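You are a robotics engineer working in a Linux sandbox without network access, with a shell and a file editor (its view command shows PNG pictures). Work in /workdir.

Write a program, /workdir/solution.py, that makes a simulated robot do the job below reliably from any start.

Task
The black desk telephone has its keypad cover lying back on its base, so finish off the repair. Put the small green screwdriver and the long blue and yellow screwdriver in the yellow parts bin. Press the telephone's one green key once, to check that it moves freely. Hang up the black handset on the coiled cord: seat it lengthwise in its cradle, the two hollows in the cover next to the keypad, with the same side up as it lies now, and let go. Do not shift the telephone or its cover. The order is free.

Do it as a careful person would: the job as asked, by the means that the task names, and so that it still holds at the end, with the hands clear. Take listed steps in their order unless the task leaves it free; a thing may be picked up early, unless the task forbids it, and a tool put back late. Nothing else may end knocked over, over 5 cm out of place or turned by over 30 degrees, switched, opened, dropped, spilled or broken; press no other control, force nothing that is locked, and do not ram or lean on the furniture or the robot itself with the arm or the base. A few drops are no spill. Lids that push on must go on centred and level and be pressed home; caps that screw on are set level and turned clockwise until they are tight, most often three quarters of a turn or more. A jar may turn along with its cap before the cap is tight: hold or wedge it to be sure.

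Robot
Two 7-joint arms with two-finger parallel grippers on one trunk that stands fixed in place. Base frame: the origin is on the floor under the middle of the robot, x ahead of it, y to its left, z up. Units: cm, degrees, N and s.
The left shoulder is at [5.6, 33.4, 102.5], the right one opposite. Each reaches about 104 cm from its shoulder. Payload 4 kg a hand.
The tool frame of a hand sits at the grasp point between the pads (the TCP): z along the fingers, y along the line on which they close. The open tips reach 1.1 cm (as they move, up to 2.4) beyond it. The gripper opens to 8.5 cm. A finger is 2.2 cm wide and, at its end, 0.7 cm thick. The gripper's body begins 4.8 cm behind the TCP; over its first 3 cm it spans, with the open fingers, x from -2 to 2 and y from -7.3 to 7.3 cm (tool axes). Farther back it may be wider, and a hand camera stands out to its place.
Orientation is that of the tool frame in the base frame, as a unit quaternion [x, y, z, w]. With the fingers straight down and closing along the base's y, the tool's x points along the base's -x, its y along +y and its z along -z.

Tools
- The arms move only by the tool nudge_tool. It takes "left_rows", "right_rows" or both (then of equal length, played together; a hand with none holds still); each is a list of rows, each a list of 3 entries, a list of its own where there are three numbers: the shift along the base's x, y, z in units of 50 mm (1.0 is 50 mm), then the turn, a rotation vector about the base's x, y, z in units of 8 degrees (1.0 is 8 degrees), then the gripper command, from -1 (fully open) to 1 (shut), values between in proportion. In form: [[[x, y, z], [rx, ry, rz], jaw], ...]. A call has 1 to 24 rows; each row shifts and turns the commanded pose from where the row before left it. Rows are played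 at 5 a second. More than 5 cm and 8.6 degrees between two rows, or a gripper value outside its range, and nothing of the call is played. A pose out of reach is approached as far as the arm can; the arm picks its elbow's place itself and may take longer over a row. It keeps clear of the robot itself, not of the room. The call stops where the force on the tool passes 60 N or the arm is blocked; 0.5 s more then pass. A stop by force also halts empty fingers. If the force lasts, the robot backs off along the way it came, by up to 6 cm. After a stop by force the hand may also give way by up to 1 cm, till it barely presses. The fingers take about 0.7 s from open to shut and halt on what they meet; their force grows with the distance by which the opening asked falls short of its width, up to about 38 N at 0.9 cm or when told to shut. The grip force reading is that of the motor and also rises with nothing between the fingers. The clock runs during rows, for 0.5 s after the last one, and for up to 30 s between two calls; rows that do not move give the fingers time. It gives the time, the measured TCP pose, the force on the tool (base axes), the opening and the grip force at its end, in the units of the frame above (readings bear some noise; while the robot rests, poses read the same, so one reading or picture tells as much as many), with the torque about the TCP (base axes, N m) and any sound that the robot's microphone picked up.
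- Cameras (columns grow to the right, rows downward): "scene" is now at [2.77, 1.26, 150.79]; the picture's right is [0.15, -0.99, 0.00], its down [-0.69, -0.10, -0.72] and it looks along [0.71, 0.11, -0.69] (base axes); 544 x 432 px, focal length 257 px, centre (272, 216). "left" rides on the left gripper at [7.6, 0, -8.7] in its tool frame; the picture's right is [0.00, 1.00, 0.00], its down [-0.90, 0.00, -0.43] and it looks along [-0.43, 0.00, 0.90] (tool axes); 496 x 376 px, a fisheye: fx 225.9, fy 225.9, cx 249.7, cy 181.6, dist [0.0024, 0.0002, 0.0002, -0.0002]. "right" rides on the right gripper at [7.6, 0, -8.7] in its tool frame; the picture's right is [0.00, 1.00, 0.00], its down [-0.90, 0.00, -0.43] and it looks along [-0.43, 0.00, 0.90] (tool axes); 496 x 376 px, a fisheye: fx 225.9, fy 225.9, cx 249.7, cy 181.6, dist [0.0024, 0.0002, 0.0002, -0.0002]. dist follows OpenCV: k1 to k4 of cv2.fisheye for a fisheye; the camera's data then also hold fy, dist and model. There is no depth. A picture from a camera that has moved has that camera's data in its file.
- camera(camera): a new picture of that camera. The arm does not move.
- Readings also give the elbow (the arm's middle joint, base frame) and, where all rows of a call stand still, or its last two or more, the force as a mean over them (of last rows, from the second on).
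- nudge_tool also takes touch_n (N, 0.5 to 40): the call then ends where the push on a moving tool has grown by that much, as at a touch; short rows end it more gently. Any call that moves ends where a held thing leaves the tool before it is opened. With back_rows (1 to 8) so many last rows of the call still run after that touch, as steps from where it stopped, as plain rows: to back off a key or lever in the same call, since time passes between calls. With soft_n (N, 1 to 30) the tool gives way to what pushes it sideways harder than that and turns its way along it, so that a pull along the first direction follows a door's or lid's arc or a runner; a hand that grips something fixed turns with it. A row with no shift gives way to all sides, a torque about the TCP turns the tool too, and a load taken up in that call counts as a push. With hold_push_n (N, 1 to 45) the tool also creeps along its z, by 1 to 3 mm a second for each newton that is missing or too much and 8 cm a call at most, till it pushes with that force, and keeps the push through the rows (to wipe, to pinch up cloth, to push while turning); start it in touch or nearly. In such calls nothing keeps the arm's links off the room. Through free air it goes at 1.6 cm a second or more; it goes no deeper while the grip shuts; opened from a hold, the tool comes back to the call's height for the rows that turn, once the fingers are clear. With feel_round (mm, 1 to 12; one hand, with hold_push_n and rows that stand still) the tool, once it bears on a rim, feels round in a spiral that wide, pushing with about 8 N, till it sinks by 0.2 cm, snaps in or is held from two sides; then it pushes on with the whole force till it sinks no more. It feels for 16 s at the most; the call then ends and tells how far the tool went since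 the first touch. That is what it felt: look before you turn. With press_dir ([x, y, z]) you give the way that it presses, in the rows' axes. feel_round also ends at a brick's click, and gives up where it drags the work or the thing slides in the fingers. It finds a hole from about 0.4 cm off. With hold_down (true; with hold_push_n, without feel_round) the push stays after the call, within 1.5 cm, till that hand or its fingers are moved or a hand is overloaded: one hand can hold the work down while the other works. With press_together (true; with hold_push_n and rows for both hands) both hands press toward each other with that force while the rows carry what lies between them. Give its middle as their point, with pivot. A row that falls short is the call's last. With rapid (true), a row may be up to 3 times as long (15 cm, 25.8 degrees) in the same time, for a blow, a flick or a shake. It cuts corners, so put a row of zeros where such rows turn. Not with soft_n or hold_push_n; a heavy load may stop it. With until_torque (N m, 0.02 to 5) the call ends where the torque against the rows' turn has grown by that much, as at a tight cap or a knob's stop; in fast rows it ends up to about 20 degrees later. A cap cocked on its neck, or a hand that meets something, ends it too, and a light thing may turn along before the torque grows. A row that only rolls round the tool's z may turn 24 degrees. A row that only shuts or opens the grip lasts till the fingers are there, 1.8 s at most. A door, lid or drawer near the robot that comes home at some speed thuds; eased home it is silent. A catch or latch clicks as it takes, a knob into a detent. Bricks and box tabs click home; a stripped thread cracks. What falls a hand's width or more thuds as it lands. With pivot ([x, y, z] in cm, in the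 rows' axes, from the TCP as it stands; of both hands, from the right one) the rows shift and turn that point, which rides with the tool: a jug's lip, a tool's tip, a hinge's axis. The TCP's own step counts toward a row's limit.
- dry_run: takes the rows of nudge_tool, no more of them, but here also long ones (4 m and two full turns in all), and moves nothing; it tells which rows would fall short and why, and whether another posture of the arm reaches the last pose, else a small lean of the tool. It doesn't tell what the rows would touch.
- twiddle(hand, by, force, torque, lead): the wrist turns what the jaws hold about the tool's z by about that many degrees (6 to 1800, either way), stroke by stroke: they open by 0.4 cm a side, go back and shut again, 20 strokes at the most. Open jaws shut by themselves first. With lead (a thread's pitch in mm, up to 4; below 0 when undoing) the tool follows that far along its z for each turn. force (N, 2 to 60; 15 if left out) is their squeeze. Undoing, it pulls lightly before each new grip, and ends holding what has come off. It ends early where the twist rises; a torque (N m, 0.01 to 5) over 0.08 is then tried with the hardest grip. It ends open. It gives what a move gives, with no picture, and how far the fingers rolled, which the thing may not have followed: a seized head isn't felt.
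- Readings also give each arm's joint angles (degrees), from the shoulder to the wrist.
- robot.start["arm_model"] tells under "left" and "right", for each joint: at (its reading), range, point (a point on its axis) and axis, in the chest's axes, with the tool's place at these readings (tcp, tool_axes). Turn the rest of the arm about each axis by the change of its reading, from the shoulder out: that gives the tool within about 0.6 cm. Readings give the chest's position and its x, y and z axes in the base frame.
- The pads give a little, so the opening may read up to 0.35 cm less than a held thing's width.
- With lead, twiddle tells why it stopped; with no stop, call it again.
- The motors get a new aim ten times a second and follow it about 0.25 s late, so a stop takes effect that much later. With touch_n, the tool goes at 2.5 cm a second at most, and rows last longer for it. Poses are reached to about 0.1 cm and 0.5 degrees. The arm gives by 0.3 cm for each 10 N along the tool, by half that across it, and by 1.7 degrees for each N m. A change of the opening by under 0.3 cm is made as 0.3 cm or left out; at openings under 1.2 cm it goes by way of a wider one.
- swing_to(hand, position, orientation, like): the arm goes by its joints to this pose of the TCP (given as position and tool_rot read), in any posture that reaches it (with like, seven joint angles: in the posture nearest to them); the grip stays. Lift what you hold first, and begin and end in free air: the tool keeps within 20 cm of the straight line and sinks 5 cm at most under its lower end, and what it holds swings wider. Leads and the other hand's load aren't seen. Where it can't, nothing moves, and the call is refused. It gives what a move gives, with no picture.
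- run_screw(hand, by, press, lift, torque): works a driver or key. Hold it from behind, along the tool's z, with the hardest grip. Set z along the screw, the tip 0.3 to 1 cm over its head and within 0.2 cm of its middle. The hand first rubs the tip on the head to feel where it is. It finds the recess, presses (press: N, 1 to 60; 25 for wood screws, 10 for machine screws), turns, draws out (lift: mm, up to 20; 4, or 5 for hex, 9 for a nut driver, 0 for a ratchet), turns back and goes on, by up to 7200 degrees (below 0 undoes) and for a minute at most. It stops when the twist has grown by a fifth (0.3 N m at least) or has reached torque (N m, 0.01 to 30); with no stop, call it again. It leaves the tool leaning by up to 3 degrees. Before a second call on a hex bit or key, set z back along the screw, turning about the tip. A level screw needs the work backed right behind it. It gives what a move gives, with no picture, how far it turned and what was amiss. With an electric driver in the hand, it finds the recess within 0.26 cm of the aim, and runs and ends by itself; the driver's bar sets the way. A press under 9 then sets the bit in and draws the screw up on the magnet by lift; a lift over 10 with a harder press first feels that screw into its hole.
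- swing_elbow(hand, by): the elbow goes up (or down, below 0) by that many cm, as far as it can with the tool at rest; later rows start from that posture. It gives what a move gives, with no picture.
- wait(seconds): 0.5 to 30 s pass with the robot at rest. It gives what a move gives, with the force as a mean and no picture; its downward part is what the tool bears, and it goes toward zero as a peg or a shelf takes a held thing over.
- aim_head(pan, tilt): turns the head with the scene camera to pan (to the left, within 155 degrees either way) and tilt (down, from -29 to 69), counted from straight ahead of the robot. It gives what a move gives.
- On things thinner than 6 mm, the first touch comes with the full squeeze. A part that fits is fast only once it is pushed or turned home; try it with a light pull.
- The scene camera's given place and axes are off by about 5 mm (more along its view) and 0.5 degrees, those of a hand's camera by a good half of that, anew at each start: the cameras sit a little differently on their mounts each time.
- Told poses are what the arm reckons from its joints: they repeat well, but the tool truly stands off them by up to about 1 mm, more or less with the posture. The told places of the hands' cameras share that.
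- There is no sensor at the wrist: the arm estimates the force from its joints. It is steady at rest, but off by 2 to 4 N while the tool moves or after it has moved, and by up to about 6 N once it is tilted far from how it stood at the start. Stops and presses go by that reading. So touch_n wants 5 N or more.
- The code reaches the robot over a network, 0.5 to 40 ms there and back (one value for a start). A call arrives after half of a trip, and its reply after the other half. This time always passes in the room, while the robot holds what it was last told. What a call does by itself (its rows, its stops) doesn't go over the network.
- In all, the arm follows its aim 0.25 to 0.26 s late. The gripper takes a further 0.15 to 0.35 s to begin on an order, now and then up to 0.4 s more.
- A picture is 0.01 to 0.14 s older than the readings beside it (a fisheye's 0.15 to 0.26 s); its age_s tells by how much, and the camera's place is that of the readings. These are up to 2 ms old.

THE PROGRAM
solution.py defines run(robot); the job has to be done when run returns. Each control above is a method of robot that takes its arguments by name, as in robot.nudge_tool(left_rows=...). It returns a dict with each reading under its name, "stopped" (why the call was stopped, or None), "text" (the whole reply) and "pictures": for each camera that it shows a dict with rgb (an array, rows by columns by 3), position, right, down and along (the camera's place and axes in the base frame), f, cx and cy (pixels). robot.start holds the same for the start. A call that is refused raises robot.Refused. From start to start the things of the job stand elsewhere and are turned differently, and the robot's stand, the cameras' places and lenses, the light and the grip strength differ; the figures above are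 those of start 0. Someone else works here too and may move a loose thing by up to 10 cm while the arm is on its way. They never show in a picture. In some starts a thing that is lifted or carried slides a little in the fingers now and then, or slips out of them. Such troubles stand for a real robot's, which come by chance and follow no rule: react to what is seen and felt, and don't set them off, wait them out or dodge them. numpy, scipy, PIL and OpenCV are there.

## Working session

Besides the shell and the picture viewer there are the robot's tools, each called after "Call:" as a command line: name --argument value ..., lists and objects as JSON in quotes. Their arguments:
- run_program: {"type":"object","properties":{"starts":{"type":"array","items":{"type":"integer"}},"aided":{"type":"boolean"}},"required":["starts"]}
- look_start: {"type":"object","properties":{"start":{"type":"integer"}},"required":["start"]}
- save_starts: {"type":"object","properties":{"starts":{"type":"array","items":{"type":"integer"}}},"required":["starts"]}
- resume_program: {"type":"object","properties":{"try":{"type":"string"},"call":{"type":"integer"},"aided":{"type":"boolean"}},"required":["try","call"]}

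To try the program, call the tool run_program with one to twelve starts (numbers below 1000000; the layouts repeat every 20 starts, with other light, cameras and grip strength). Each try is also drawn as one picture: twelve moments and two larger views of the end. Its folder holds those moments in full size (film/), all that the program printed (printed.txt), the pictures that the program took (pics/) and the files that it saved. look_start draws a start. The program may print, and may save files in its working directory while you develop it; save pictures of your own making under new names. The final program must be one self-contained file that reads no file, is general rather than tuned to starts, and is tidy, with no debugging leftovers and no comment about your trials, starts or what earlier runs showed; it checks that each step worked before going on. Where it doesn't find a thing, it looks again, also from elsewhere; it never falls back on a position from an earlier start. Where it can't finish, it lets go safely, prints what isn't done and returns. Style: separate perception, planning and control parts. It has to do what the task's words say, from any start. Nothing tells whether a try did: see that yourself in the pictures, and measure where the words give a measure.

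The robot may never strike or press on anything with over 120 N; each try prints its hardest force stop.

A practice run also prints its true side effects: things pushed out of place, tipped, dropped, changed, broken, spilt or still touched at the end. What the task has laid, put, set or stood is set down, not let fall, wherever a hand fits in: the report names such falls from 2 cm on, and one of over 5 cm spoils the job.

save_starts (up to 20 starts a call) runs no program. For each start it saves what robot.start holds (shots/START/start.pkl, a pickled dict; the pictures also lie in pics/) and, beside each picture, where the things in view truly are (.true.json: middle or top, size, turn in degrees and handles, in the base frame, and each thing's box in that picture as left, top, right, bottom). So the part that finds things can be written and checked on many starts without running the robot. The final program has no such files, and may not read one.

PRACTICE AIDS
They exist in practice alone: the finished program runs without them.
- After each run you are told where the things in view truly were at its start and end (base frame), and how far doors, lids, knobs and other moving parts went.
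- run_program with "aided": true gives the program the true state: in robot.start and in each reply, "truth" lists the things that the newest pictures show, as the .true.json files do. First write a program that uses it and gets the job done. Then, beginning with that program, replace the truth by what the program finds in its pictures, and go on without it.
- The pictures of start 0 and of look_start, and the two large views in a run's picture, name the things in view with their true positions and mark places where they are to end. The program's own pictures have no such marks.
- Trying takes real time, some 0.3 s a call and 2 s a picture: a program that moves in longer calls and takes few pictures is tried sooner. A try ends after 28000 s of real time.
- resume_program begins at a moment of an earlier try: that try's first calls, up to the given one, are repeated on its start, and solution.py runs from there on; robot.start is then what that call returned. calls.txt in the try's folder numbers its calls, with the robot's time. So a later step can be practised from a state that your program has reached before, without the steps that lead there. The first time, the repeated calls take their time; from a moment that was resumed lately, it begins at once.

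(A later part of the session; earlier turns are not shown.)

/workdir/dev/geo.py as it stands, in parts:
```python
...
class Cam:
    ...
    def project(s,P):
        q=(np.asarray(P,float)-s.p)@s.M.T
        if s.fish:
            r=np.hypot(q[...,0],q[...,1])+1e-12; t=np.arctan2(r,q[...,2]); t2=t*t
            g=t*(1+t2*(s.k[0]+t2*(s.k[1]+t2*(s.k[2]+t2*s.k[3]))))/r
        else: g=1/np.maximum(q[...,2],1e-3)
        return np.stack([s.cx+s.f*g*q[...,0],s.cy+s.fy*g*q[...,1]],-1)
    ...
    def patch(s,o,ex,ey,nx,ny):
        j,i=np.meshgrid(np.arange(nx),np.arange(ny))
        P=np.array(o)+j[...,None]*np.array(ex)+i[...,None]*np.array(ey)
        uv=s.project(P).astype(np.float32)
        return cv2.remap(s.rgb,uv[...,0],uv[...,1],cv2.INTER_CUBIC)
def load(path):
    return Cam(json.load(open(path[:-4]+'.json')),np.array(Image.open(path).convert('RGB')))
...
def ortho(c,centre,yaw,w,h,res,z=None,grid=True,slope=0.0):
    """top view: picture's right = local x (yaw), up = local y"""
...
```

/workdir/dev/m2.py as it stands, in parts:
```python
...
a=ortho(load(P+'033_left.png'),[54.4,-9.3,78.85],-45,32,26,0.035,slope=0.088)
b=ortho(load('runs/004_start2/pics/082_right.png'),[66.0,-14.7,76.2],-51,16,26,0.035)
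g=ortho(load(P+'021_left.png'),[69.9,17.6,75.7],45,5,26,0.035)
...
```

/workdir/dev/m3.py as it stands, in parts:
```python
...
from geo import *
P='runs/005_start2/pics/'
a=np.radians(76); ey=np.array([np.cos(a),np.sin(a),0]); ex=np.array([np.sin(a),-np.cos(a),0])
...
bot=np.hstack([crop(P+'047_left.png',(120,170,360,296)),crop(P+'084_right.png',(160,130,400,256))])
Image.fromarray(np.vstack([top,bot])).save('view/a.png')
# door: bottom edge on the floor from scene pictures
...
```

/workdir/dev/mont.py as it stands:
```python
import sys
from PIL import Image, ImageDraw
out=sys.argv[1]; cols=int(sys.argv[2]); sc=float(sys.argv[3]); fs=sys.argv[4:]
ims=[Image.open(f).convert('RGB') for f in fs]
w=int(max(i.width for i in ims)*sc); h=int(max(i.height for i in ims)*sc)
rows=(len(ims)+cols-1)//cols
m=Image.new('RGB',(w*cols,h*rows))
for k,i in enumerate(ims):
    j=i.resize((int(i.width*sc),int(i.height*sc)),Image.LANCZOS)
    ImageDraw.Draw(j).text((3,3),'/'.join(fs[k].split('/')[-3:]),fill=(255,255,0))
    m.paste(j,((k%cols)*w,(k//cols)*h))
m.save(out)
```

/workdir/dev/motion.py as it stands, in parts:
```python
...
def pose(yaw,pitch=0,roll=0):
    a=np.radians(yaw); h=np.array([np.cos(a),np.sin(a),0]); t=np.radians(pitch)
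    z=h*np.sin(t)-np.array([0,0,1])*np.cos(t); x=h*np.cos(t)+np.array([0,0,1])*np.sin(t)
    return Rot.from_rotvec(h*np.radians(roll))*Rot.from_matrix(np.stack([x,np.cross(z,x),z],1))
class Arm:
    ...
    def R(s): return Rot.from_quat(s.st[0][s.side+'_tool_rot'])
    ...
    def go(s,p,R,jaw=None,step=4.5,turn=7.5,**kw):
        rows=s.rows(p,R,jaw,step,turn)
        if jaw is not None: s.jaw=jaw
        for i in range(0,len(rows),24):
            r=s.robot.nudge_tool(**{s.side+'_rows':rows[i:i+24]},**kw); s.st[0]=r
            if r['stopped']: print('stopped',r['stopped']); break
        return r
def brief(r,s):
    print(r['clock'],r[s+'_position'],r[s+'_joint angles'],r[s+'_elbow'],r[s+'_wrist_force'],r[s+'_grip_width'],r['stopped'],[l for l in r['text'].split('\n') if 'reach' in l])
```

Call:
run_program --starts '[5]'

```text
start 5: the program ran to its end; ended at 48 s after 33 calls; force stops 0; side effects: none; picture: runs/006_start5/film.png
truly, at the start (base frame, cm): parts bin middle [64.0, 25.8, 81.2], turned -45.0 degrees; blue screwdriver middle [73.1, -14.7, 75.9], turned -141.0 degrees; telephone handset middle [44.3, 10.5, 77.0], turned 166.0 degrees; handset cradle top [56.9, -6.3, 77.7], turned -45.0 degrees; blue door middle [18.7, 85.4, 102.9], turned to 85.4 degrees (shut 0.0, open 86.0); strip of black tape middle [37.7, -2.0, 75.0], turned -45.0 degrees
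truly, at the end (base frame, cm): parts bin middle [64.0, 25.8, 81.2], turned -45.0 degrees; blue screwdriver middle [73.1, -14.7, 75.9], turned -141.0 degrees; speaker key middle [61.3, -18.4, 78.2], slid to -0.0 (shut 0.0, open 0.2); telephone handset middle [44.3, 10.5, 77.0], turned 166.0 degrees; handset cradle top [56.9, -6.3, 77.7], turned -45.0 degrees; seven key middle [57.6, -12.3, 78.3], slid to -0.0 (shut 0.0, open 0.2); star key middle [56.3, -13.5, 78.2], slid to -0.0 (shut 0.0, open 0.2); four key middle [58.9, -11.0, 78.5], slid to -0.0 (shut 0.0, open 0.2); eight key middle [59.2, -13.8, 78.3], slid to -0.0 (shut 0.0, open 0.2); one key middle [60.2, -9.7, 78.7], slid to -0.0 (shut 0.0, open 0.2); zero key middle [57.9, -15.1, 78.2], slid to -0.0 (shut 0.0, open 0.2); five key middle [60.5, -12.5, 78.5], slid to -0.0 (shut 0.0, open 0.2); two key middle [61.8, -11.2, 78.7], slid to -0.0 (shut 0.0, open 0.2); mute key middle [61.8, -8.4, 78.8], slid to -0.0 (shut 0.0, open 0.2); nine key middle [60.7, -15.4, 78.3], slid to -0.0 (shut 0.0, open 0.2); hash key middle [59.4, -16.7, 78.2], slid to -0.0 (shut 0.0, open 0.2)
truly, parts that move: blue door turns from 0 (shut) to 86 (open) degrees: 85.4 at the start, 85.4 to 85.4 on the way, 85.4 at the end; speaker key slides from 0 (shut) to 2 (open) mm: -0 at the start, -0 to -0 on the way, -0 at the end; seven key slides from 0 (shut) to 2 (open) mm: -0 at the start, -0 to -0 on the way, -0 at the end; star key slides from 0 (shut) to 2 (open) mm: -0 at the start, -0 to -0 on the way, -0 at the end; four key slides from 0 (shut) to 2 (open) mm: -0 at the start, -0 to -0 on the way, -0 at the end; eight key slides from 0 (shut) to 2 (open) mm: -0 at the start, -0 to -0 on the way, -0 at the end; one key slides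 from 0 (shut) to 2 (open) mm: -0 at the start, -0 to -0 on the way, -0 at the end; zero key slides from 0 (shut) to 2 (open) mm: -0 at the start, -0 to -0 on the way, -0 at the end
.12, 117.91] [-93.6, -40.0, -34.3, 94.9, -24.2, 117.5, -175.6] [7.1, 5.69, 134.51] [-0.5, -0.5, -0.3] 8.51 None ['left hand out of reach, approached as far as the arm can: row 1']
    []
22.3 [55.05, -12.08, 100.06] [4.9, 36.9, -34.9, 69.2, 20.6, 79.9, -38.1] [30.9, -31.5, 136.39] [-0.5, 0.8, 0.2] 8.51 None []
23.9 [55.03, -12.06, 100.08] [17.6, 33.0, -9.9, 70.0, 5.7, 77.4, -27.4] [27.91, -26.62, 137.8] [-2.1, 2.8, -0.7] 8.51 None ['right hand out of reach, approached as far as the arm can: row 1']
    []
24.6 [24.97, 28.09, 117.47] [-96.6, -40.9, -35.8, 94.9, -25.6, 117.5, -175.4] [8.51, 5.31, 134.11] [-0.8, -0.2, -0.1] 8.51 None ['left hand out of reach, approached as far as the arm can: row 1 (row 1: joint 6, 7 at its end (1 is at the shoulder); short by 3.0 cm and 4.0 degrees)']
25.5 [24.96, 28.09, 117.47] [-96.5, -40.9, -35.7, 94.9, -25.6, 117.4, -175.4] [8.5, 5.31, 134.0] [-0.9, 0.1, -0.1] 8.51 None ['left hand out of reach, approached as far as the arm can: row 1']
    []
26.2 [25.17, 28.06, 117.3] [-97.0, -40.8, -36.0, 95.2, -26.1, 117.3, -175.7] [8.72, 5.31, 134.11] [-1.1, -0.5, -0.7] 8.51 None ['left hand out of reach, approached as far as the arm can: row 1 (row 1: joint 6, 7 at its end (1 is at the shoulder); short by 3.3 cm and 7.0 degrees)']
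29.4 [55.0, -12.01, 94.97] [17.2, 35.2, -10.0, 75.9, 5.8, 69.4, -27.1] [29.29, -26.41, 136.9] [-1.2, 1.5, 0.2] 8.51 None []
[1.0, 0.003, -0.001, -0.002]
33.8 [55.01, -11.99, 94.96] [6.2, 38.4, -31.0, 75.4, 19.7, 71.5, 51.9] [31.83, -30.79, 135.7] [-1.0, 1.8, -0.7] 8.51 None []
[0.708, 0.706, 0.0, 0.0]
36.9 [55.01, -11.99, 94.96] [6.2, 38.4, -31.0, 75.3, 19.7, 71.5, 51.9] [31.83, -30.79, 135.7] [-1.0, 1.9, -0.6] 2.64 None []
[0.708, 0.706, 0.0, 0.0]
39.6 [54.99, -11.97, 95.06] [6.2, 38.3, -31.0, 75.2, 19.7, 71.6, 52.0] [31.83, -30.79, 135.7] [-0.8, 1.1, 0.2] 0.0 None []
[0.708, 0.706, 0.0, 0.0]
40.4 [25.72, 28.02, 117.09] [-98.7, -41.4, -36.8, 95.1, -26.9, 117.5, -175.5] [9.6, 5.1, 133.79] [-0.8, -0.7, -0.5] 8.51 None ['left hand out of reach, approached as far as the arm can: row 1 (row 1: joint 6, 7 at its end (1 is at the shoulder); short by 3.9 cm and 5.0 degrees)']
41.2 [25.7, 28.02, 117.09] [-98.7, -41.3, -36.8, 95.1, -26.9, 117.5, -175.5] [9.6, 5.1, 133.79] [-0.9, -0.4, -0.4] 8.51 None ['left hand out of reach, approached as far as the arm can: row 1']
    []
47.5 [60.06, 29.97, 100.04] [16.6, 25.8, 6.3, 85.2, 16.1, 58.9, -63.2] [23.71, 28.3, 140.29] [-1.2, 0.8, -1.7] 8.51 None []
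7.100000000000001
```

```bash
cd /workdir; head -14 runs/006_start5/printed.txt | cut -c1-200; cat dev/motion.py > solution.py; cat >> solution.py <<'E'
def run(robot):
    st=[robot.start]
    L=Arm(robot,'left',st); R=Arm(robot,'right',st)
    def swing(A,p,Rr,like):
        t=st[0]['clock']
        r=robot.swing_to(hand=A.side,position=p,orientation=list(Rr.as_quat()),like=like); st[0]=r; brief(r,A.side); print('   took',r['clock']-t)
    r=L.go([26,26,118],pose(180,0)); brief(r,'left')
    r=R.go([26,-26,118],pose(180,0)); brief(r,'right')
    swing(L,[26,26,118],pose(0,0),[20,-10,0,95,0,95,-20])
    swing(R,[26,-26,118],pose(0,0),[20,-10,0,95,0,95,-20])
    robot.camera(camera='scene'); robot.camera(camera='left')
    swing(R,[55,-12,100],pose(0,0),[23,33,0,70,0,77,-23])
    swing(L,[55,22,112],pose(-90,0),[13,25,0,60,0,95,77])
    r=L.go([55,12,100],pose(-90,65)); brief(r,'left')
    for hd,j in ((0,-1),(90,-1),(90,-0.37),(90,0.37),(90,1)):
        r=R.go([55,-12,95],pose(hd,0),jaw=j); r=robot.wait(seconds=1.0); st[0]=r; brief(r,'right'); print(r['right_tool_rot'])
        robot.camera(camera='left')
    r=L.go([55,22,112],pose(-90,0)); brief(r,'left')
    swing(R,[26,-26,118],pose(0,0),[20,-10,0,95,0,95,-20])
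    swing(L,[68,26,104],pose(0,25),[7,35,0,60,0,60,-7])
    robot.camera(camera='left')
E
```

```text
1.4 [30.17, 58.36, 118.17] [-25.2, 5.1, 24.5, 76.6, -2.1, 98.7, -130.8] [9.39, 35.19, 144.4] [-0.2, 0.1, 0.1] 8.51 None ['left hand out of reach, approached as far as the arm can: row 1']
    []
2.2 [34.46, -14.99, 117.77] [31.4, 3.5, -0.8, 78.7, 0.0, 97.8, 148.0] [8.49, -32.1, 144.52] [0.3, 0.5, 0.0] 8.51 None ['right hand out of reach, approached as far as the arm can: row 1']
    []
4.3 [24.0, 27.94, 117.97] [-31.0, -19.6, -25.9, 94.8, -8.5, 102.8, -175.6] [-6.6, 26.11, 142.0] [1.2, 1.1, 0.1] 8.51 None []
5.2 [24.03, 27.98, 117.98] [-30.9, -19.5, -25.6, 94.8, -8.6, 102.8, -175.5] [-6.6, 26.17, 141.99] [1.1, 0.7, 0.4] 8.51 None ['left hand out of reach, approached as far as the arm can: row 1']
    []
7.2 [23.99, -28.03, 117.95] [26.0, -17.1, 6.4, 95.7, 1.9, 101.4, 160.7] [-4.79, -38.87, 142.71] [-0.1, -0.1, -1.1] 8.51 None []
8.1 [24.0, -28.02, 117.95] [26.0, -17.1, 6.5, 95.7, 1.9, 101.4, 160.7] [-4.79, -38.87, 142.71] [-0.1, -0.2, -1.0] 8.51 None ['right hand out of reach, approached as far as the arm can: row 1']
    []
11.9 [23.94, -28.07, 117.93] [4.4, -16.7, -6.8, 95.3, -1.6, 101.5, 78.8] [-6.1, -34.5, 142.83] [-0.8, 2.2, 1.7] 8.51 None []
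14.8 [23.97, -27.86, 118.08] [-20.9, -18.4, -21.0, 94.7, -6.5, 102.3, -0.7] [-6.79, -28.68, 142.29] [0.2, 1.7, 1.0] 8.51 None []
15.7 [23.97, -27.86, 118.09] [-20.9, -18.3, -20.9, 94.7, -6.5, 102.3, -0.6] [-6.79, -28.68, 142.29] [-0.1, 1.6, 0.8] 8.51 None ['right hand out of reach, approached as far as the arm can: row 1']
    []
```

Call:
run_program --starts '[5]'

```text
start 5: the program ran to its end; ended at 62 s after 28 calls; force stops 0; side effects: none; picture: runs/007_start5/film.png
truly, at the start (base frame, cm): parts bin middle [64.0, 25.8, 81.2], turned -45.0 degrees; blue screwdriver middle [73.1, -14.7, 75.9], turned -141.0 degrees; telephone handset middle [44.3, 10.5, 77.0], turned 166.0 degrees; handset cradle top [56.9, -6.3, 77.7], turned -45.0 degrees; blue door middle [18.7, 85.4, 102.9], turned to 85.4 degrees (shut 0.0, open 86.0); strip of black tape middle [37.7, -2.0, 75.0], turned -45.0 degrees
truly, at the end (base frame, cm): green screwdriver middle [79.6, 20.9, 75.6], turned -1.0 degrees; parts bin middle [64.0, 25.8, 81.2], turned -45.0 degrees; blue screwdriver middle [73.1, -14.7, 75.9], turned -141.0 degrees; speaker key middle [61.3, -18.4, 78.2], slid to -0.0 (shut 0.0, open 0.2); telephone handset middle [44.3, 10.5, 77.0], turned 166.0 degrees; handset cradle top [56.9, -6.3, 77.7], turned -45.0 degrees; coiled cord middle [49.8, 14.0, 75.5]; line plug middle [84.5, 11.6, 75.5], turned 25.0 degrees; hook switch middle [61.8, -1.4, 78.6], slid to -0.0 (shut 0.0, open 0.6); volume key middle [63.0, -7.2, 79.0], slid to -0.0 (shut 0.0, open 0.2); line cord middle [84.1, -0.2, 75.2]; exit key middle [64.2, -8.4, 79.0], slid to -0.0 (shut 0.0, open 0.2); mute key middle [61.8, -8.4, 78.8], slid to -0.0 (shut 0.0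, open 0.2); telephone base middle [63.1, -7.8, 76.7], turned -46.0 degrees; delete key middle [65.4, -9.7, 79.0], slid to -0.0 (shut 0.0, open 0.2); hold key middle [63.0, -9.7, 78.8], slid to -0.0 (shut 0.0, open 0.2)
truly, parts that move: blue door turns from 0 (shut) to 86 (open) degrees: 85.4 at the start, 85.4 to 85.4 on the way, 85.4 at the end; speaker key slides from 0 (shut) to 2 (open) mm: -0 at the start, -0 to -0 on the way, -0 at the end; seven key slides from 0 (shut) to 2 (open) mm: -0 at the start, -0 to -0 on the way, -0 at the end; four key slides from 0 (shut) to 2 (open) mm: -0 at the start, -0 to -0 on the way, -0 at the end; star key slides from 0 (shut) to 2 (open) mm: -0 at the start, -0 to -0 on the way, -0 at the end; one key slides from 0 (shut) to 2 (open) mm: -0 at the start, -0 to -0 on the way, -0 at the end; eight key slides from 0 (shut) to 2 (open) mm: -0 at the start, -0 to -0 on the way, -0 at the end; five key slides from 0 (shut) to 2 (open) mm: -0 at the start, -0 to -0 on the way, -0 at the end
2.5 [26.0, 26.04, 118.01] [-42.5, -18.7, -36.8, 92.3, -11.3, 102.6, -175.4] [-4.7, 24.1, 142.2] [-0.2, -0.9, -0.5] 8.51 None []
4.6 [26.05, -25.94, 118.01] [26.3, -13.5, 4.9, 93.3, 1.2, 100.3, 158.8] [-2.5, -37.8, 143.41] [-1.6, 0.7, 0.0] 8.51 None []
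13.1 [26.0, 26.0, 118.03] [17.1, -13.3, -1.3, 93.1, -0.2, 100.3, -18.4] [-3.1, 36.4, 143.4] [-1.1, 0.4, -0.6] 8.51 None []
   took 8.5
22.8 [26.03, -25.95, 118.01] [17.0, -13.4, -1.1, 93.2, -0.5, 100.1, -18.3] [-3.18, -36.39, 143.41] [-0.3, 2.1, 0.0] 8.51 None []
   took 9.700000000000001
26.3 [55.01, -11.98, 99.98] [23.1, 32.6, 0.3, 70.3, -0.4, 77.1, -22.8] [27.01, -24.6, 137.89] [-0.7, 1.5, 1.4] 8.51 None []
   took 3.5
31.9 [55.01, 21.97, 112.0] [12.8, 26.6, 0.4, 58.1, -0.1, 95.1, 77.5] [24.5, 29.3, 140.1] [0.3, 0.6, -2.0] 8.51 None []
   took 5.599999999999998
34.2 [54.98, 11.93, 100.02] [-19.6, 41.4, -18.2, 93.9, -58.1, 69.5, 128.6] [31.81, 42.8, 134.19] [0.6, 0.2, -1.0] 8.51 None []
36.6 [54.94, -12.03, 95.08] [23.4, 34.5, 0.4, 76.2, 0.1, 69.3, -23.2] [28.1, -24.0, 137.2] [-1.7, 0.6, 1.0] 8.51 None []
[1.0, -0.001, 0.001, 0.003]
41.3 [54.94, -12.05, 94.9] [10.9, 36.6, -21.8, 75.8, 13.7, 70.1, 57.0] [30.59, -28.91, 136.4] [1.0, 1.8, -0.1] 8.51 None []
[0.705, 0.709, 0.0, 0.001]
44.1 [55.03, -11.95, 94.99] [11.1, 36.7, -21.6, 75.4, 13.6, 70.4, 56.5] [30.61, -28.79, 136.4] [0.4, 2.1, -0.1] 5.83 None []
[0.708, 0.706, -0.001, 0.001]
46.8 [54.96, -12.06, 94.99] [11.0, 36.6, -21.7, 75.7, 13.6, 70.3, 56.5] [30.5, -28.8, 136.41] [-0.1, 3.2, 0.8] 2.73 None []
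[0.708, 0.706, -0.001, 0.001]
49.6 [55.03, -11.96, 94.98] [10.6, 36.7, -22.0, 75.5, 13.3, 70.2, 57.3] [30.61, -28.99, 136.41] [-1.5, 1.6, 0.6] 0.0 None []
[0.705, 0.71, 0.002, -0.003]
52.0 [55.0, 22.05, 111.99] [12.2, 26.9, -0.3, 57.8, 0.0, 95.6, 77.4] [24.7, 29.48, 140.01] [0.2, 1.0, -0.6] 8.51 None []
56.5 [25.97, -26.02, 118.06] [17.9, -13.5, -0.8, 93.2, -0.1, 100.2, -18.6] [-3.21, -36.5, 143.41] [-0.4, 2.1, -2.0] 0.0 None []
   took 4.5
62.0 [68.02, 25.97, 104.04] [-1.5, 28.0, -15.6, 77.1, 15.0, 51.9, -17.4] [25.6, 34.1, 139.71] [-1.5, -0.3, -1.5] 8.51 None []
   took 5.5
```

```bash
cd /workdir; ls runs/007_start5/pics/*.png | xargs -n1 basename | tr '\n' ' '; cat > dev/m4.py <<'E'
import sys; sys.path.insert(0,'dev')
from geo import *
import glob
F=sorted(f for f in glob.glob('runs/007_start5/pics/*_left.png') if '000_' not in f)
def tip(o): u=o/2-0.57; return 1.1+np.sqrt(5.75**2-u*u)-4.4
def outline(o):
    h=o/2; t=tip(o); s=np.radians(40.06)-np.arcsin((h-.57)/5.75)
    ky=3.06+3.15*np.cos(s)+.41*np.sin(s)+.75; kz=3.15*np.sin(s)-.41*np.cos(s)-8.35
    return np.array([(h,t-3.75),(h,t),(h+.75,t),(h+.8,t-1.8),(h+3.15,t-4.8),(ky,kz+.4),(ky,kz-.5),(3.75,-9.3),(3.75,-14),(4.6,-14),(4.6,-20)])
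out=[]
for f,o,yoff in ((F[1],None,0),(F[2],8.5,1.1),(F[4],2.73,1.1)):
    c=load(f); res=0.045
    im=c.patch(np.array([55-13,-12+yoff,95+21]),[res,0,0],[0,0,-res],int(26/res),int(25/res))
    im=np.ascontiguousarray((255*(im/255.)**0.6).astype(np.uint8))
    for k in range(-13,13): cv2.line(im,(int((k+13)/res),0),(int((k+13)/res),12 if k%5==0 else 5),(255,0,255))
    for k in range(-4,21): cv2.line(im,(0,int((21-k)/res)),(12 if k%5==0 else 5,int((21-k)/res)),(255,0,255))
    if o:
        for sg in (1,-1):
            p=outline(o); cv2.polylines(im,[np.int32(np.c_[(13+sg*p[:,0])/res,(21+p[:,1])/res])],False,(255,0,0))
    else: cv2.circle(im,(int((13+7.6)/res),int((21-8.7)/res)),3,(255,0,0))
    out.append(im)
Image.fromarray(np.hstack(out)).save('view/a.png')
E
python3 dev/m4.py; F=($(ls runs/007_start5/pics/*.png | grep -v 000_)); python3 dev/mont.py view/b.png 3 1.1 ${F[0]} ${F[1]} ${F[7]}
```

```text
000_left.png 000_right.png 000_scene.png 007_scene.png 008_left.png 015_left.png 019_left.png 022_left.png 026_left.png 029_left.png 035_left.png 
```

View /workdir/view/a.png

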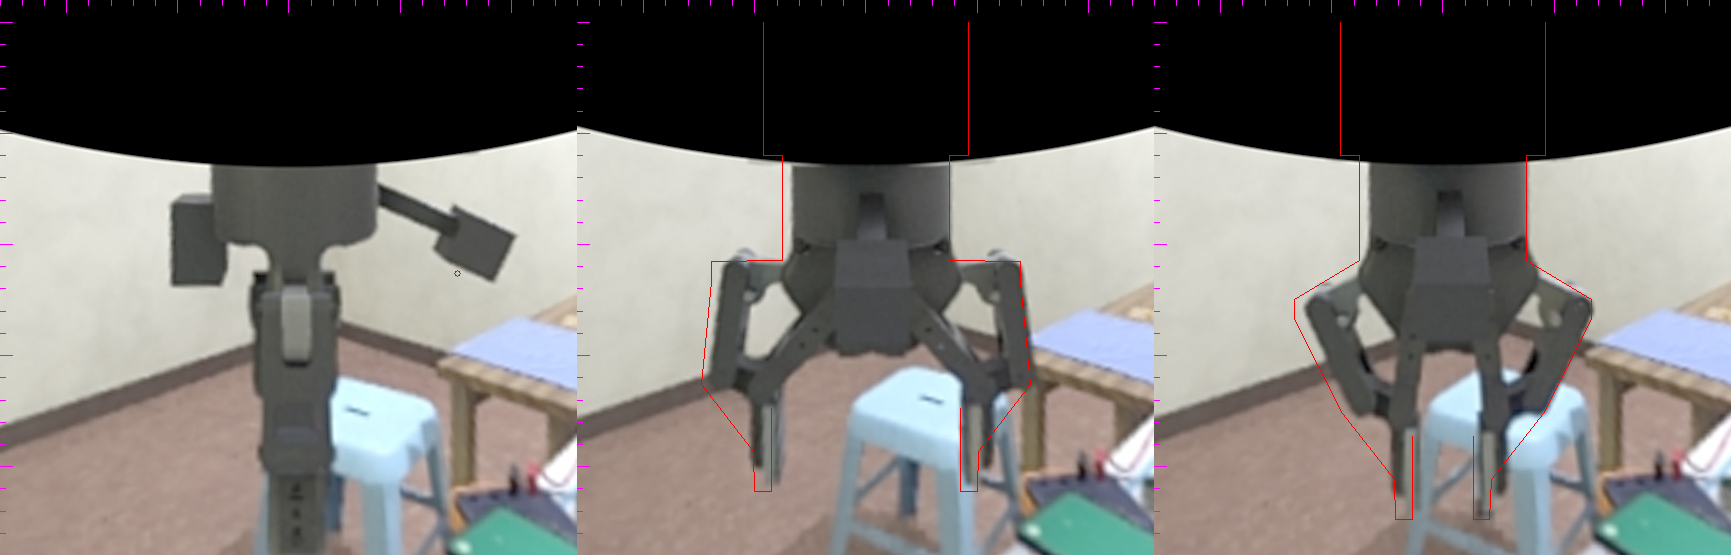

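View /workdir/view/b.png

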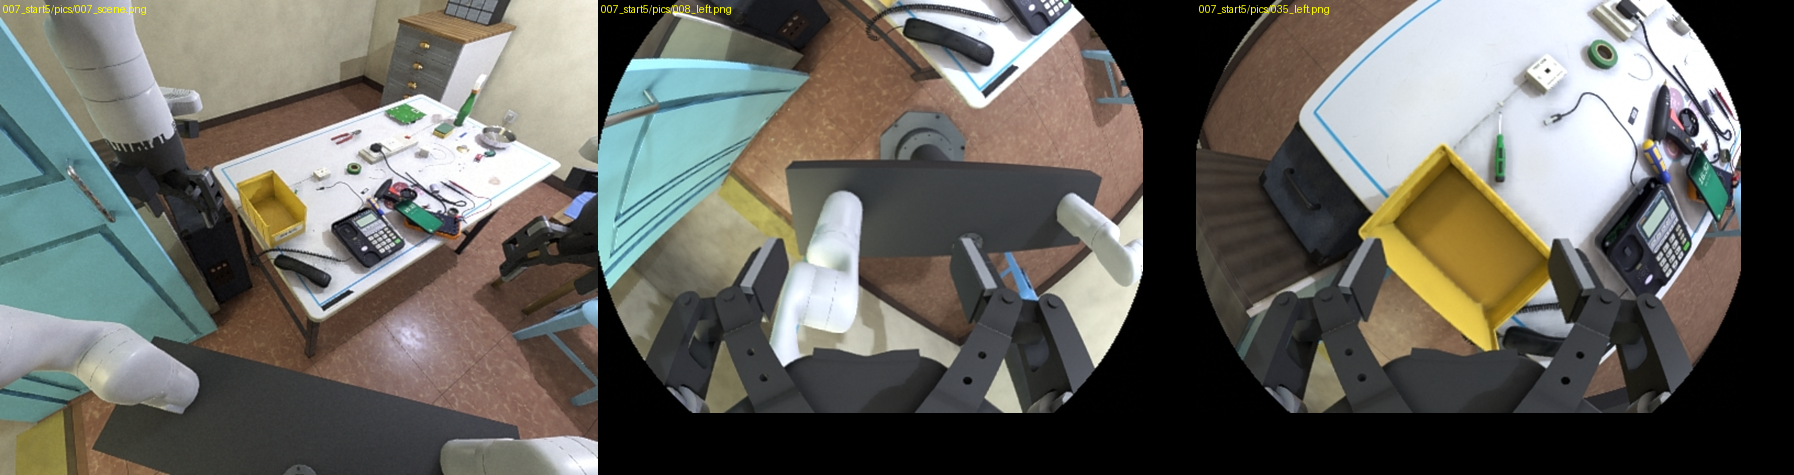

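```bash
cd /workdir; cat > dev/m5.py <<'E'
import sys; sys.path.insert(0,'dev')
from geo import *
from scipy import ndimage as ndi
np.set_printoptions(precision=2,suppress=True,linewidth=170)
P='runs/005_start2/pics/'; Q='runs/004_start2/pics/'
def prof(f,centre,yaw,kind,zs):
    c=load(f); a=np.radians(yaw); ex=np.array([np.cos(a),np.sin(a),-0.052]); ey=np.array([-np.sin(a),np.cos(a),0]); res=0.02
    im=c.patch(np.array(centre)-ex*12.5-ey*2.5,ex*res,ey*res,int(14.5/res+200),int(5/res)).astype(float)
    r,g,b=im[...,0],im[...,1],im[...,2]; mx=im.max(2); mn=im.min(2)
    if kind=='blue': m=((b-np.maximum(r,g))>35)|((np.minimum(r,g)-b)>45)
    else: m=(im.mean(2)<125)
    m=ndi.binary_fill_holes(ndi.binary_closing(m,iterations=8))
    l,n=ndi.label(m); m=l==l[125,int((12.5+zs)/res)]
    xs=np.where(m.any(0))[0]; x0,x1=xs[0]*res-12.5,xs[-1]*res-12.5
    st=np.r_[0.1,0.3,0.6,np.arange(1,x1-x0,0.5)]
    print(f[-13:],'ends',round(x0,2),round(x1,2),'len',round(x1-x0,2),'mid',round(np.where(m)[0].mean()*res-2.5,2)); print('  ',np.array([m[:,int((x0+s+12.5)/res)].sum()*res/2 for s in st]))
for f in ('078','082','089','093'): prof(Q+f+'_right.png',[66,-14.7,75.9],-141,'blue',-6)
for f in ('021','071','074'): prof(P+f+'_left.png',[69.9,17.6,75.63],135,'green',-2)
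# keys
for f in ('033','036','040','043'):
    c=load(P+f+'_left.png'); res=0.02
    im=ortho(c,[54.4,-9.3,78.9],-45,20,20,res,grid=False,slope=0.088).astype(float)
    m=ndi.binary_fill_holes(im.max(2)>125); m=ndi.binary_opening(m,iterations=5); l,n=ndi.label(m); out=[]
    for k,s in enumerate(ndi.find_objects(l)):
        yy,xx=np.where(l==k+1); A=len(xx)*res*res
        if 0.6<A<3: out.append((xx.mean()*res-10,10-yy.mean()*res,(s[1].stop-s[1].start)*res,(s[0].stop-s[0].start)*res))
    out=np.array(sorted(out,key=lambda p:(round(p[0]/1.1),p[1]))); print(f); print(out.T)
E
python3 dev/m5.py
```

```text
078_right.png ends -11.32 -1.5 len 9.82 mid -0.21
   [0.57 0.91 1.1  1.17 1.31 1.33 1.34 1.34 1.33 1.35 1.37 1.29 1.23 1.17 1.12 1.03 0.96 0.99 1.06 1.05 0.88]
082_right.png ends -11.28 -1.42 len 9.86 mid -0.23
   [0.62 0.91 1.12 1.21 1.32 1.33 1.33 1.34 1.35 1.35 1.36 1.28 1.24 1.19 1.11 1.04 0.95 1.01 1.1  1.08 0.87]
089_right.png ends -11.14 -1.18 len 9.96 mid -0.18
   [0.64 0.93 1.11 1.24 1.27 1.32 1.33 1.35 1.33 1.33 1.35 1.3  1.26 1.22 1.12 1.02 0.95 1.   1.07 1.06 0.98]
093_right.png ends -11.58 -1.7 len 9.88 mid -0.05
   [0.63 0.96 1.18 1.3  1.49 1.38 1.34 1.57 1.57 1.56 1.58 1.5  1.43 1.17 1.1  1.17 1.14 1.19 1.27 1.25 0.99]
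/021_left.png ends -6.04 1.84 len 7.88 mid -0.05
   [0.54 0.72 0.8  0.81 0.76 0.81 0.85 0.85 0.83 0.87 0.85 0.82 0.77 0.65 0.54 0.52 0.56]
/071_left.png ends -6.16 1.74 len 7.9 mid -0.15
   [0.46 0.69 0.78 0.79 0.71 0.77 0.81 0.83 0.8  0.84 0.83 0.8  0.75 0.64 0.58 0.52 0.53]
/074_left.png ends -6.22 3.38 len 9.6 mid -0.12
   [0.55 0.74 0.79 0.8  0.76 0.83 0.84 0.87 0.85 0.87 0.87 0.84 0.8  0.7  0.6  0.59 0.58 0.13 0.08 0.06 0.05]
033
[[-5.01 -0.72 -0.72 -0.73 -0.73  1.47  1.49  1.48  1.49  3.68  3.67  3.68  3.67  5.55  6.18  6.19  6.19  6.17  6.2   8.74  9.76]
 [-2.87 -6.52 -4.7  -2.9  -1.08 -6.51 -4.73 -2.9  -1.08 -6.52 -4.72 -2.91 -1.11  7.87 -6.44 -4.75 -3.46 -2.15 -0.84  9.7  -2.4 ]
 [ 1.98  1.74  1.76  1.78  1.76  1.74  1.78  1.78  1.74  1.78  1.82  1.8   1.8   2.16  1.92  1.46  1.44  1.56  1.5   1.5   0.6 ]
 [ 1.24  1.28  1.24  1.24  1.26  1.3   1.24  1.28  1.26  1.26  1.24  1.3   1.26  0.6   1.08  0.84  0.84  0.8   0.84  0.84  3.84]]
036
[[-4.96 -0.7  -0.69 -0.7  -0.69  1.5   1.51  1.5   1.49  3.7   3.69  3.71  3.71  6.19  6.19  6.17  6.16  6.19]
 [-2.75 -6.57 -4.74 -2.94 -1.12 -6.61 -4.76 -2.9  -1.13 -6.57 -4.74 -2.91 -1.12 -6.49 -4.82 -3.45 -2.18 -0.88]
 [ 1.98  1.72  1.76  1.74  1.72  1.7   1.76  1.76  1.76  1.74  1.8   1.74  1.74  1.9   1.44  1.5   1.5   1.46]
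 [ 1.14  1.28  1.36  1.3   1.26  1.48  1.32  1.28  1.3   1.28  1.32  1.28  1.28  1.04  0.84  0.88  0.88  0.78]]
040
[[-9.51 -5.01 -0.74 -0.72 -0.72 -0.7   0.06  1.48  1.49  1.48  1.47  3.68  3.7   3.68  3.68  5.49  6.19  6.15  6.17  6.18  6.18  8.67]
 [-4.51 -2.94 -6.49 -4.67 -2.84 -1.04  7.84 -6.49 -4.67 -2.84 -1.05 -6.48 -4.67 -2.86 -1.04  7.86 -6.38 -4.72 -3.4  -2.1  -0.8   0.45]
 [ 1.42  1.98  1.74  1.76  1.74  1.72  1.82  1.74  1.72  1.72  1.78  1.82  1.76  1.82  1.78  2.18  1.94  1.54  1.5   1.5   1.54  0.6 ]
 [ 3.18  1.2   1.24  1.24  1.22  1.3   0.5   1.24  1.24  1.24  1.3   1.26  1.28  1.26  1.24  0.58  1.04  0.8   0.82  0.8   0.86  4.72]]
043
[[-4.72 -0.55 -0.6  -0.56 -0.54  1.63  1.64  1.63  1.62  3.81  3.84  3.84  3.83  5.68  6.3   6.31  6.29  6.3   6.3 ]
 [-2.88 -6.5  -4.7  -2.9  -1.11 -6.51 -4.72 -2.91 -1.1  -6.51 -4.71 -2.92 -1.11  7.79 -6.44 -4.77 -3.48 -2.17 -0.87]
 [ 2.04  1.82  1.78  1.78  1.88  1.78  1.82  1.78  1.78  1.74  1.76  1.82  1.8   2.16  1.94  1.46  1.48  1.48  1.5 ]
 [ 1.2   1.32  1.26  1.28  1.28  1.3   1.28  1.26  1.26  1.3   1.28  1.26  1.28  0.58  1.08  0.82  0.82  0.8   0.82]]
```

```bash
cd /workdir; cat > dev/m6.py <<'E'
import sys; sys.path.insert(0,'dev')
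from geo import *
from scipy import ndimage as ndi
from scipy.optimize import least_squares
from scipy.spatial.transform import Rotation as Rot
import copy
np.set_printoptions(precision=2,suppress=True,linewidth=170)
P='runs/005_start2/pics/'
ex=np.array([.7071,-.7071,0]); ey=np.array([.7071,.7071,0]); O=np.array([54.4,-9.3,0])
K=[(x,y) for x in (-.72,1.49,3.68) for y in (-6.52,-4.72,-2.9,-1.09)]+[(6.18,y) for y in (-6.44,-4.75,-3.46,-2.15,-.84)]
K=np.array(K); W0=O+K[:,:1]*ex+K[:,1:]*ey+np.c_[0*K,78.9+.088*K[:,1]]
obs=[]
for f in ('033','036','040','043','047','050','054'):
    c=load(P+f+'_left.png'); res=0.02
    im=ortho(c,[54.4,-9.3,78.9],-45,20,20,res,grid=False,slope=0.088).astype(float)
    m=ndi.binary_fill_holes(im.max(2)>125); m=ndi.binary_opening(m,iterations=5); l,n=ndi.label(m)
    for k in range(n):
        yy,xx=np.where(l==k+1); A=len(xx)*res*res; p=np.array([xx.mean()*res-10,10-yy.mean()*res]); d=np.linalg.norm(K-p,axis=1); j=d.argmin()
        if d[j]<0.6 and ((j<12 and 1.7<A<2.6) or (j==12 and 1.4<A<2.4) or (j>12 and 0.8<A<1.4)):
            obs.append((c,j,c.project(O+p[0]*ex+p[1]*ey+[0,0,78.9+.088*p[1]])))
def fix(c,m):
    d=copy.copy(c); d.p=c.p+m[:3]@c.M; d.M=Rot.from_rotvec(m[3:6],degrees=True).as_matrix().T@c.M; return d
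def res_(v):
    W=W0+v[6:].reshape(-1,3); cs={}
    return np.r_[np.concatenate([cs.setdefault(id(c),fix(c,v[:6])).project(W[j])-uv for c,j,uv in obs])/0.5,v[:3]/0.5,v[3:6]/0.4]
r=least_squares(res_,np.zeros(6+W0.size),loss='soft_l1')
print(len(obs),'rms px',np.sqrt(np.mean(r.fun[:-6]**2))*.5,'mount',r.x[:6]); W=W0+r.x[6:].reshape(-1,3)-O
print(np.c_[W@ex,W@ey,W[:,2]].T)
np.save('dev/mount2L.npy',r.x[:6])
m=r.x[:6]
c=fix(load(P+'028_left.png'),m); c2=fix(load(P+'010_left.png'),m)
a=ortho(c,[56.9,25.8,87.5],-45,18,27,0.035)
b=ortho(c,[56.9,25.8,75.3],-45,18,27,0.035)
d=ortho(fix(load(P+'033_left.png'),m),[54.4,-9.3,78.6],-45,22,27,0.035,slope=0.088); d=(255*(d/255.)**0.7).astype(np.uint8)
Image.fromarray(np.hstack([a,b,d])).save('view/a.png')
E
python3 dev/m6.py
```

```text
118 rms px 0.1309369590228302 mount [ 0.05  0.1  -0.35  0.03  0.03 -0.07]
[[-0.66 -0.66 -0.67 -0.65  1.56  1.58  1.57  1.57  3.79  3.8   3.8   3.79  6.31  6.31  6.31  6.31  6.31]
 [-6.68 -4.85 -3.02 -1.2  -6.68 -4.85 -3.02 -1.2  -6.68 -4.85 -3.02 -1.19 -6.58 -4.9  -3.58 -2.26 -0.94]
 [78.36 78.55 78.7  78.87 78.4  78.56 78.7  78.89 78.4  78.54 78.68 78.86 78.43 78.57 78.66 78.8  78.92]]
```

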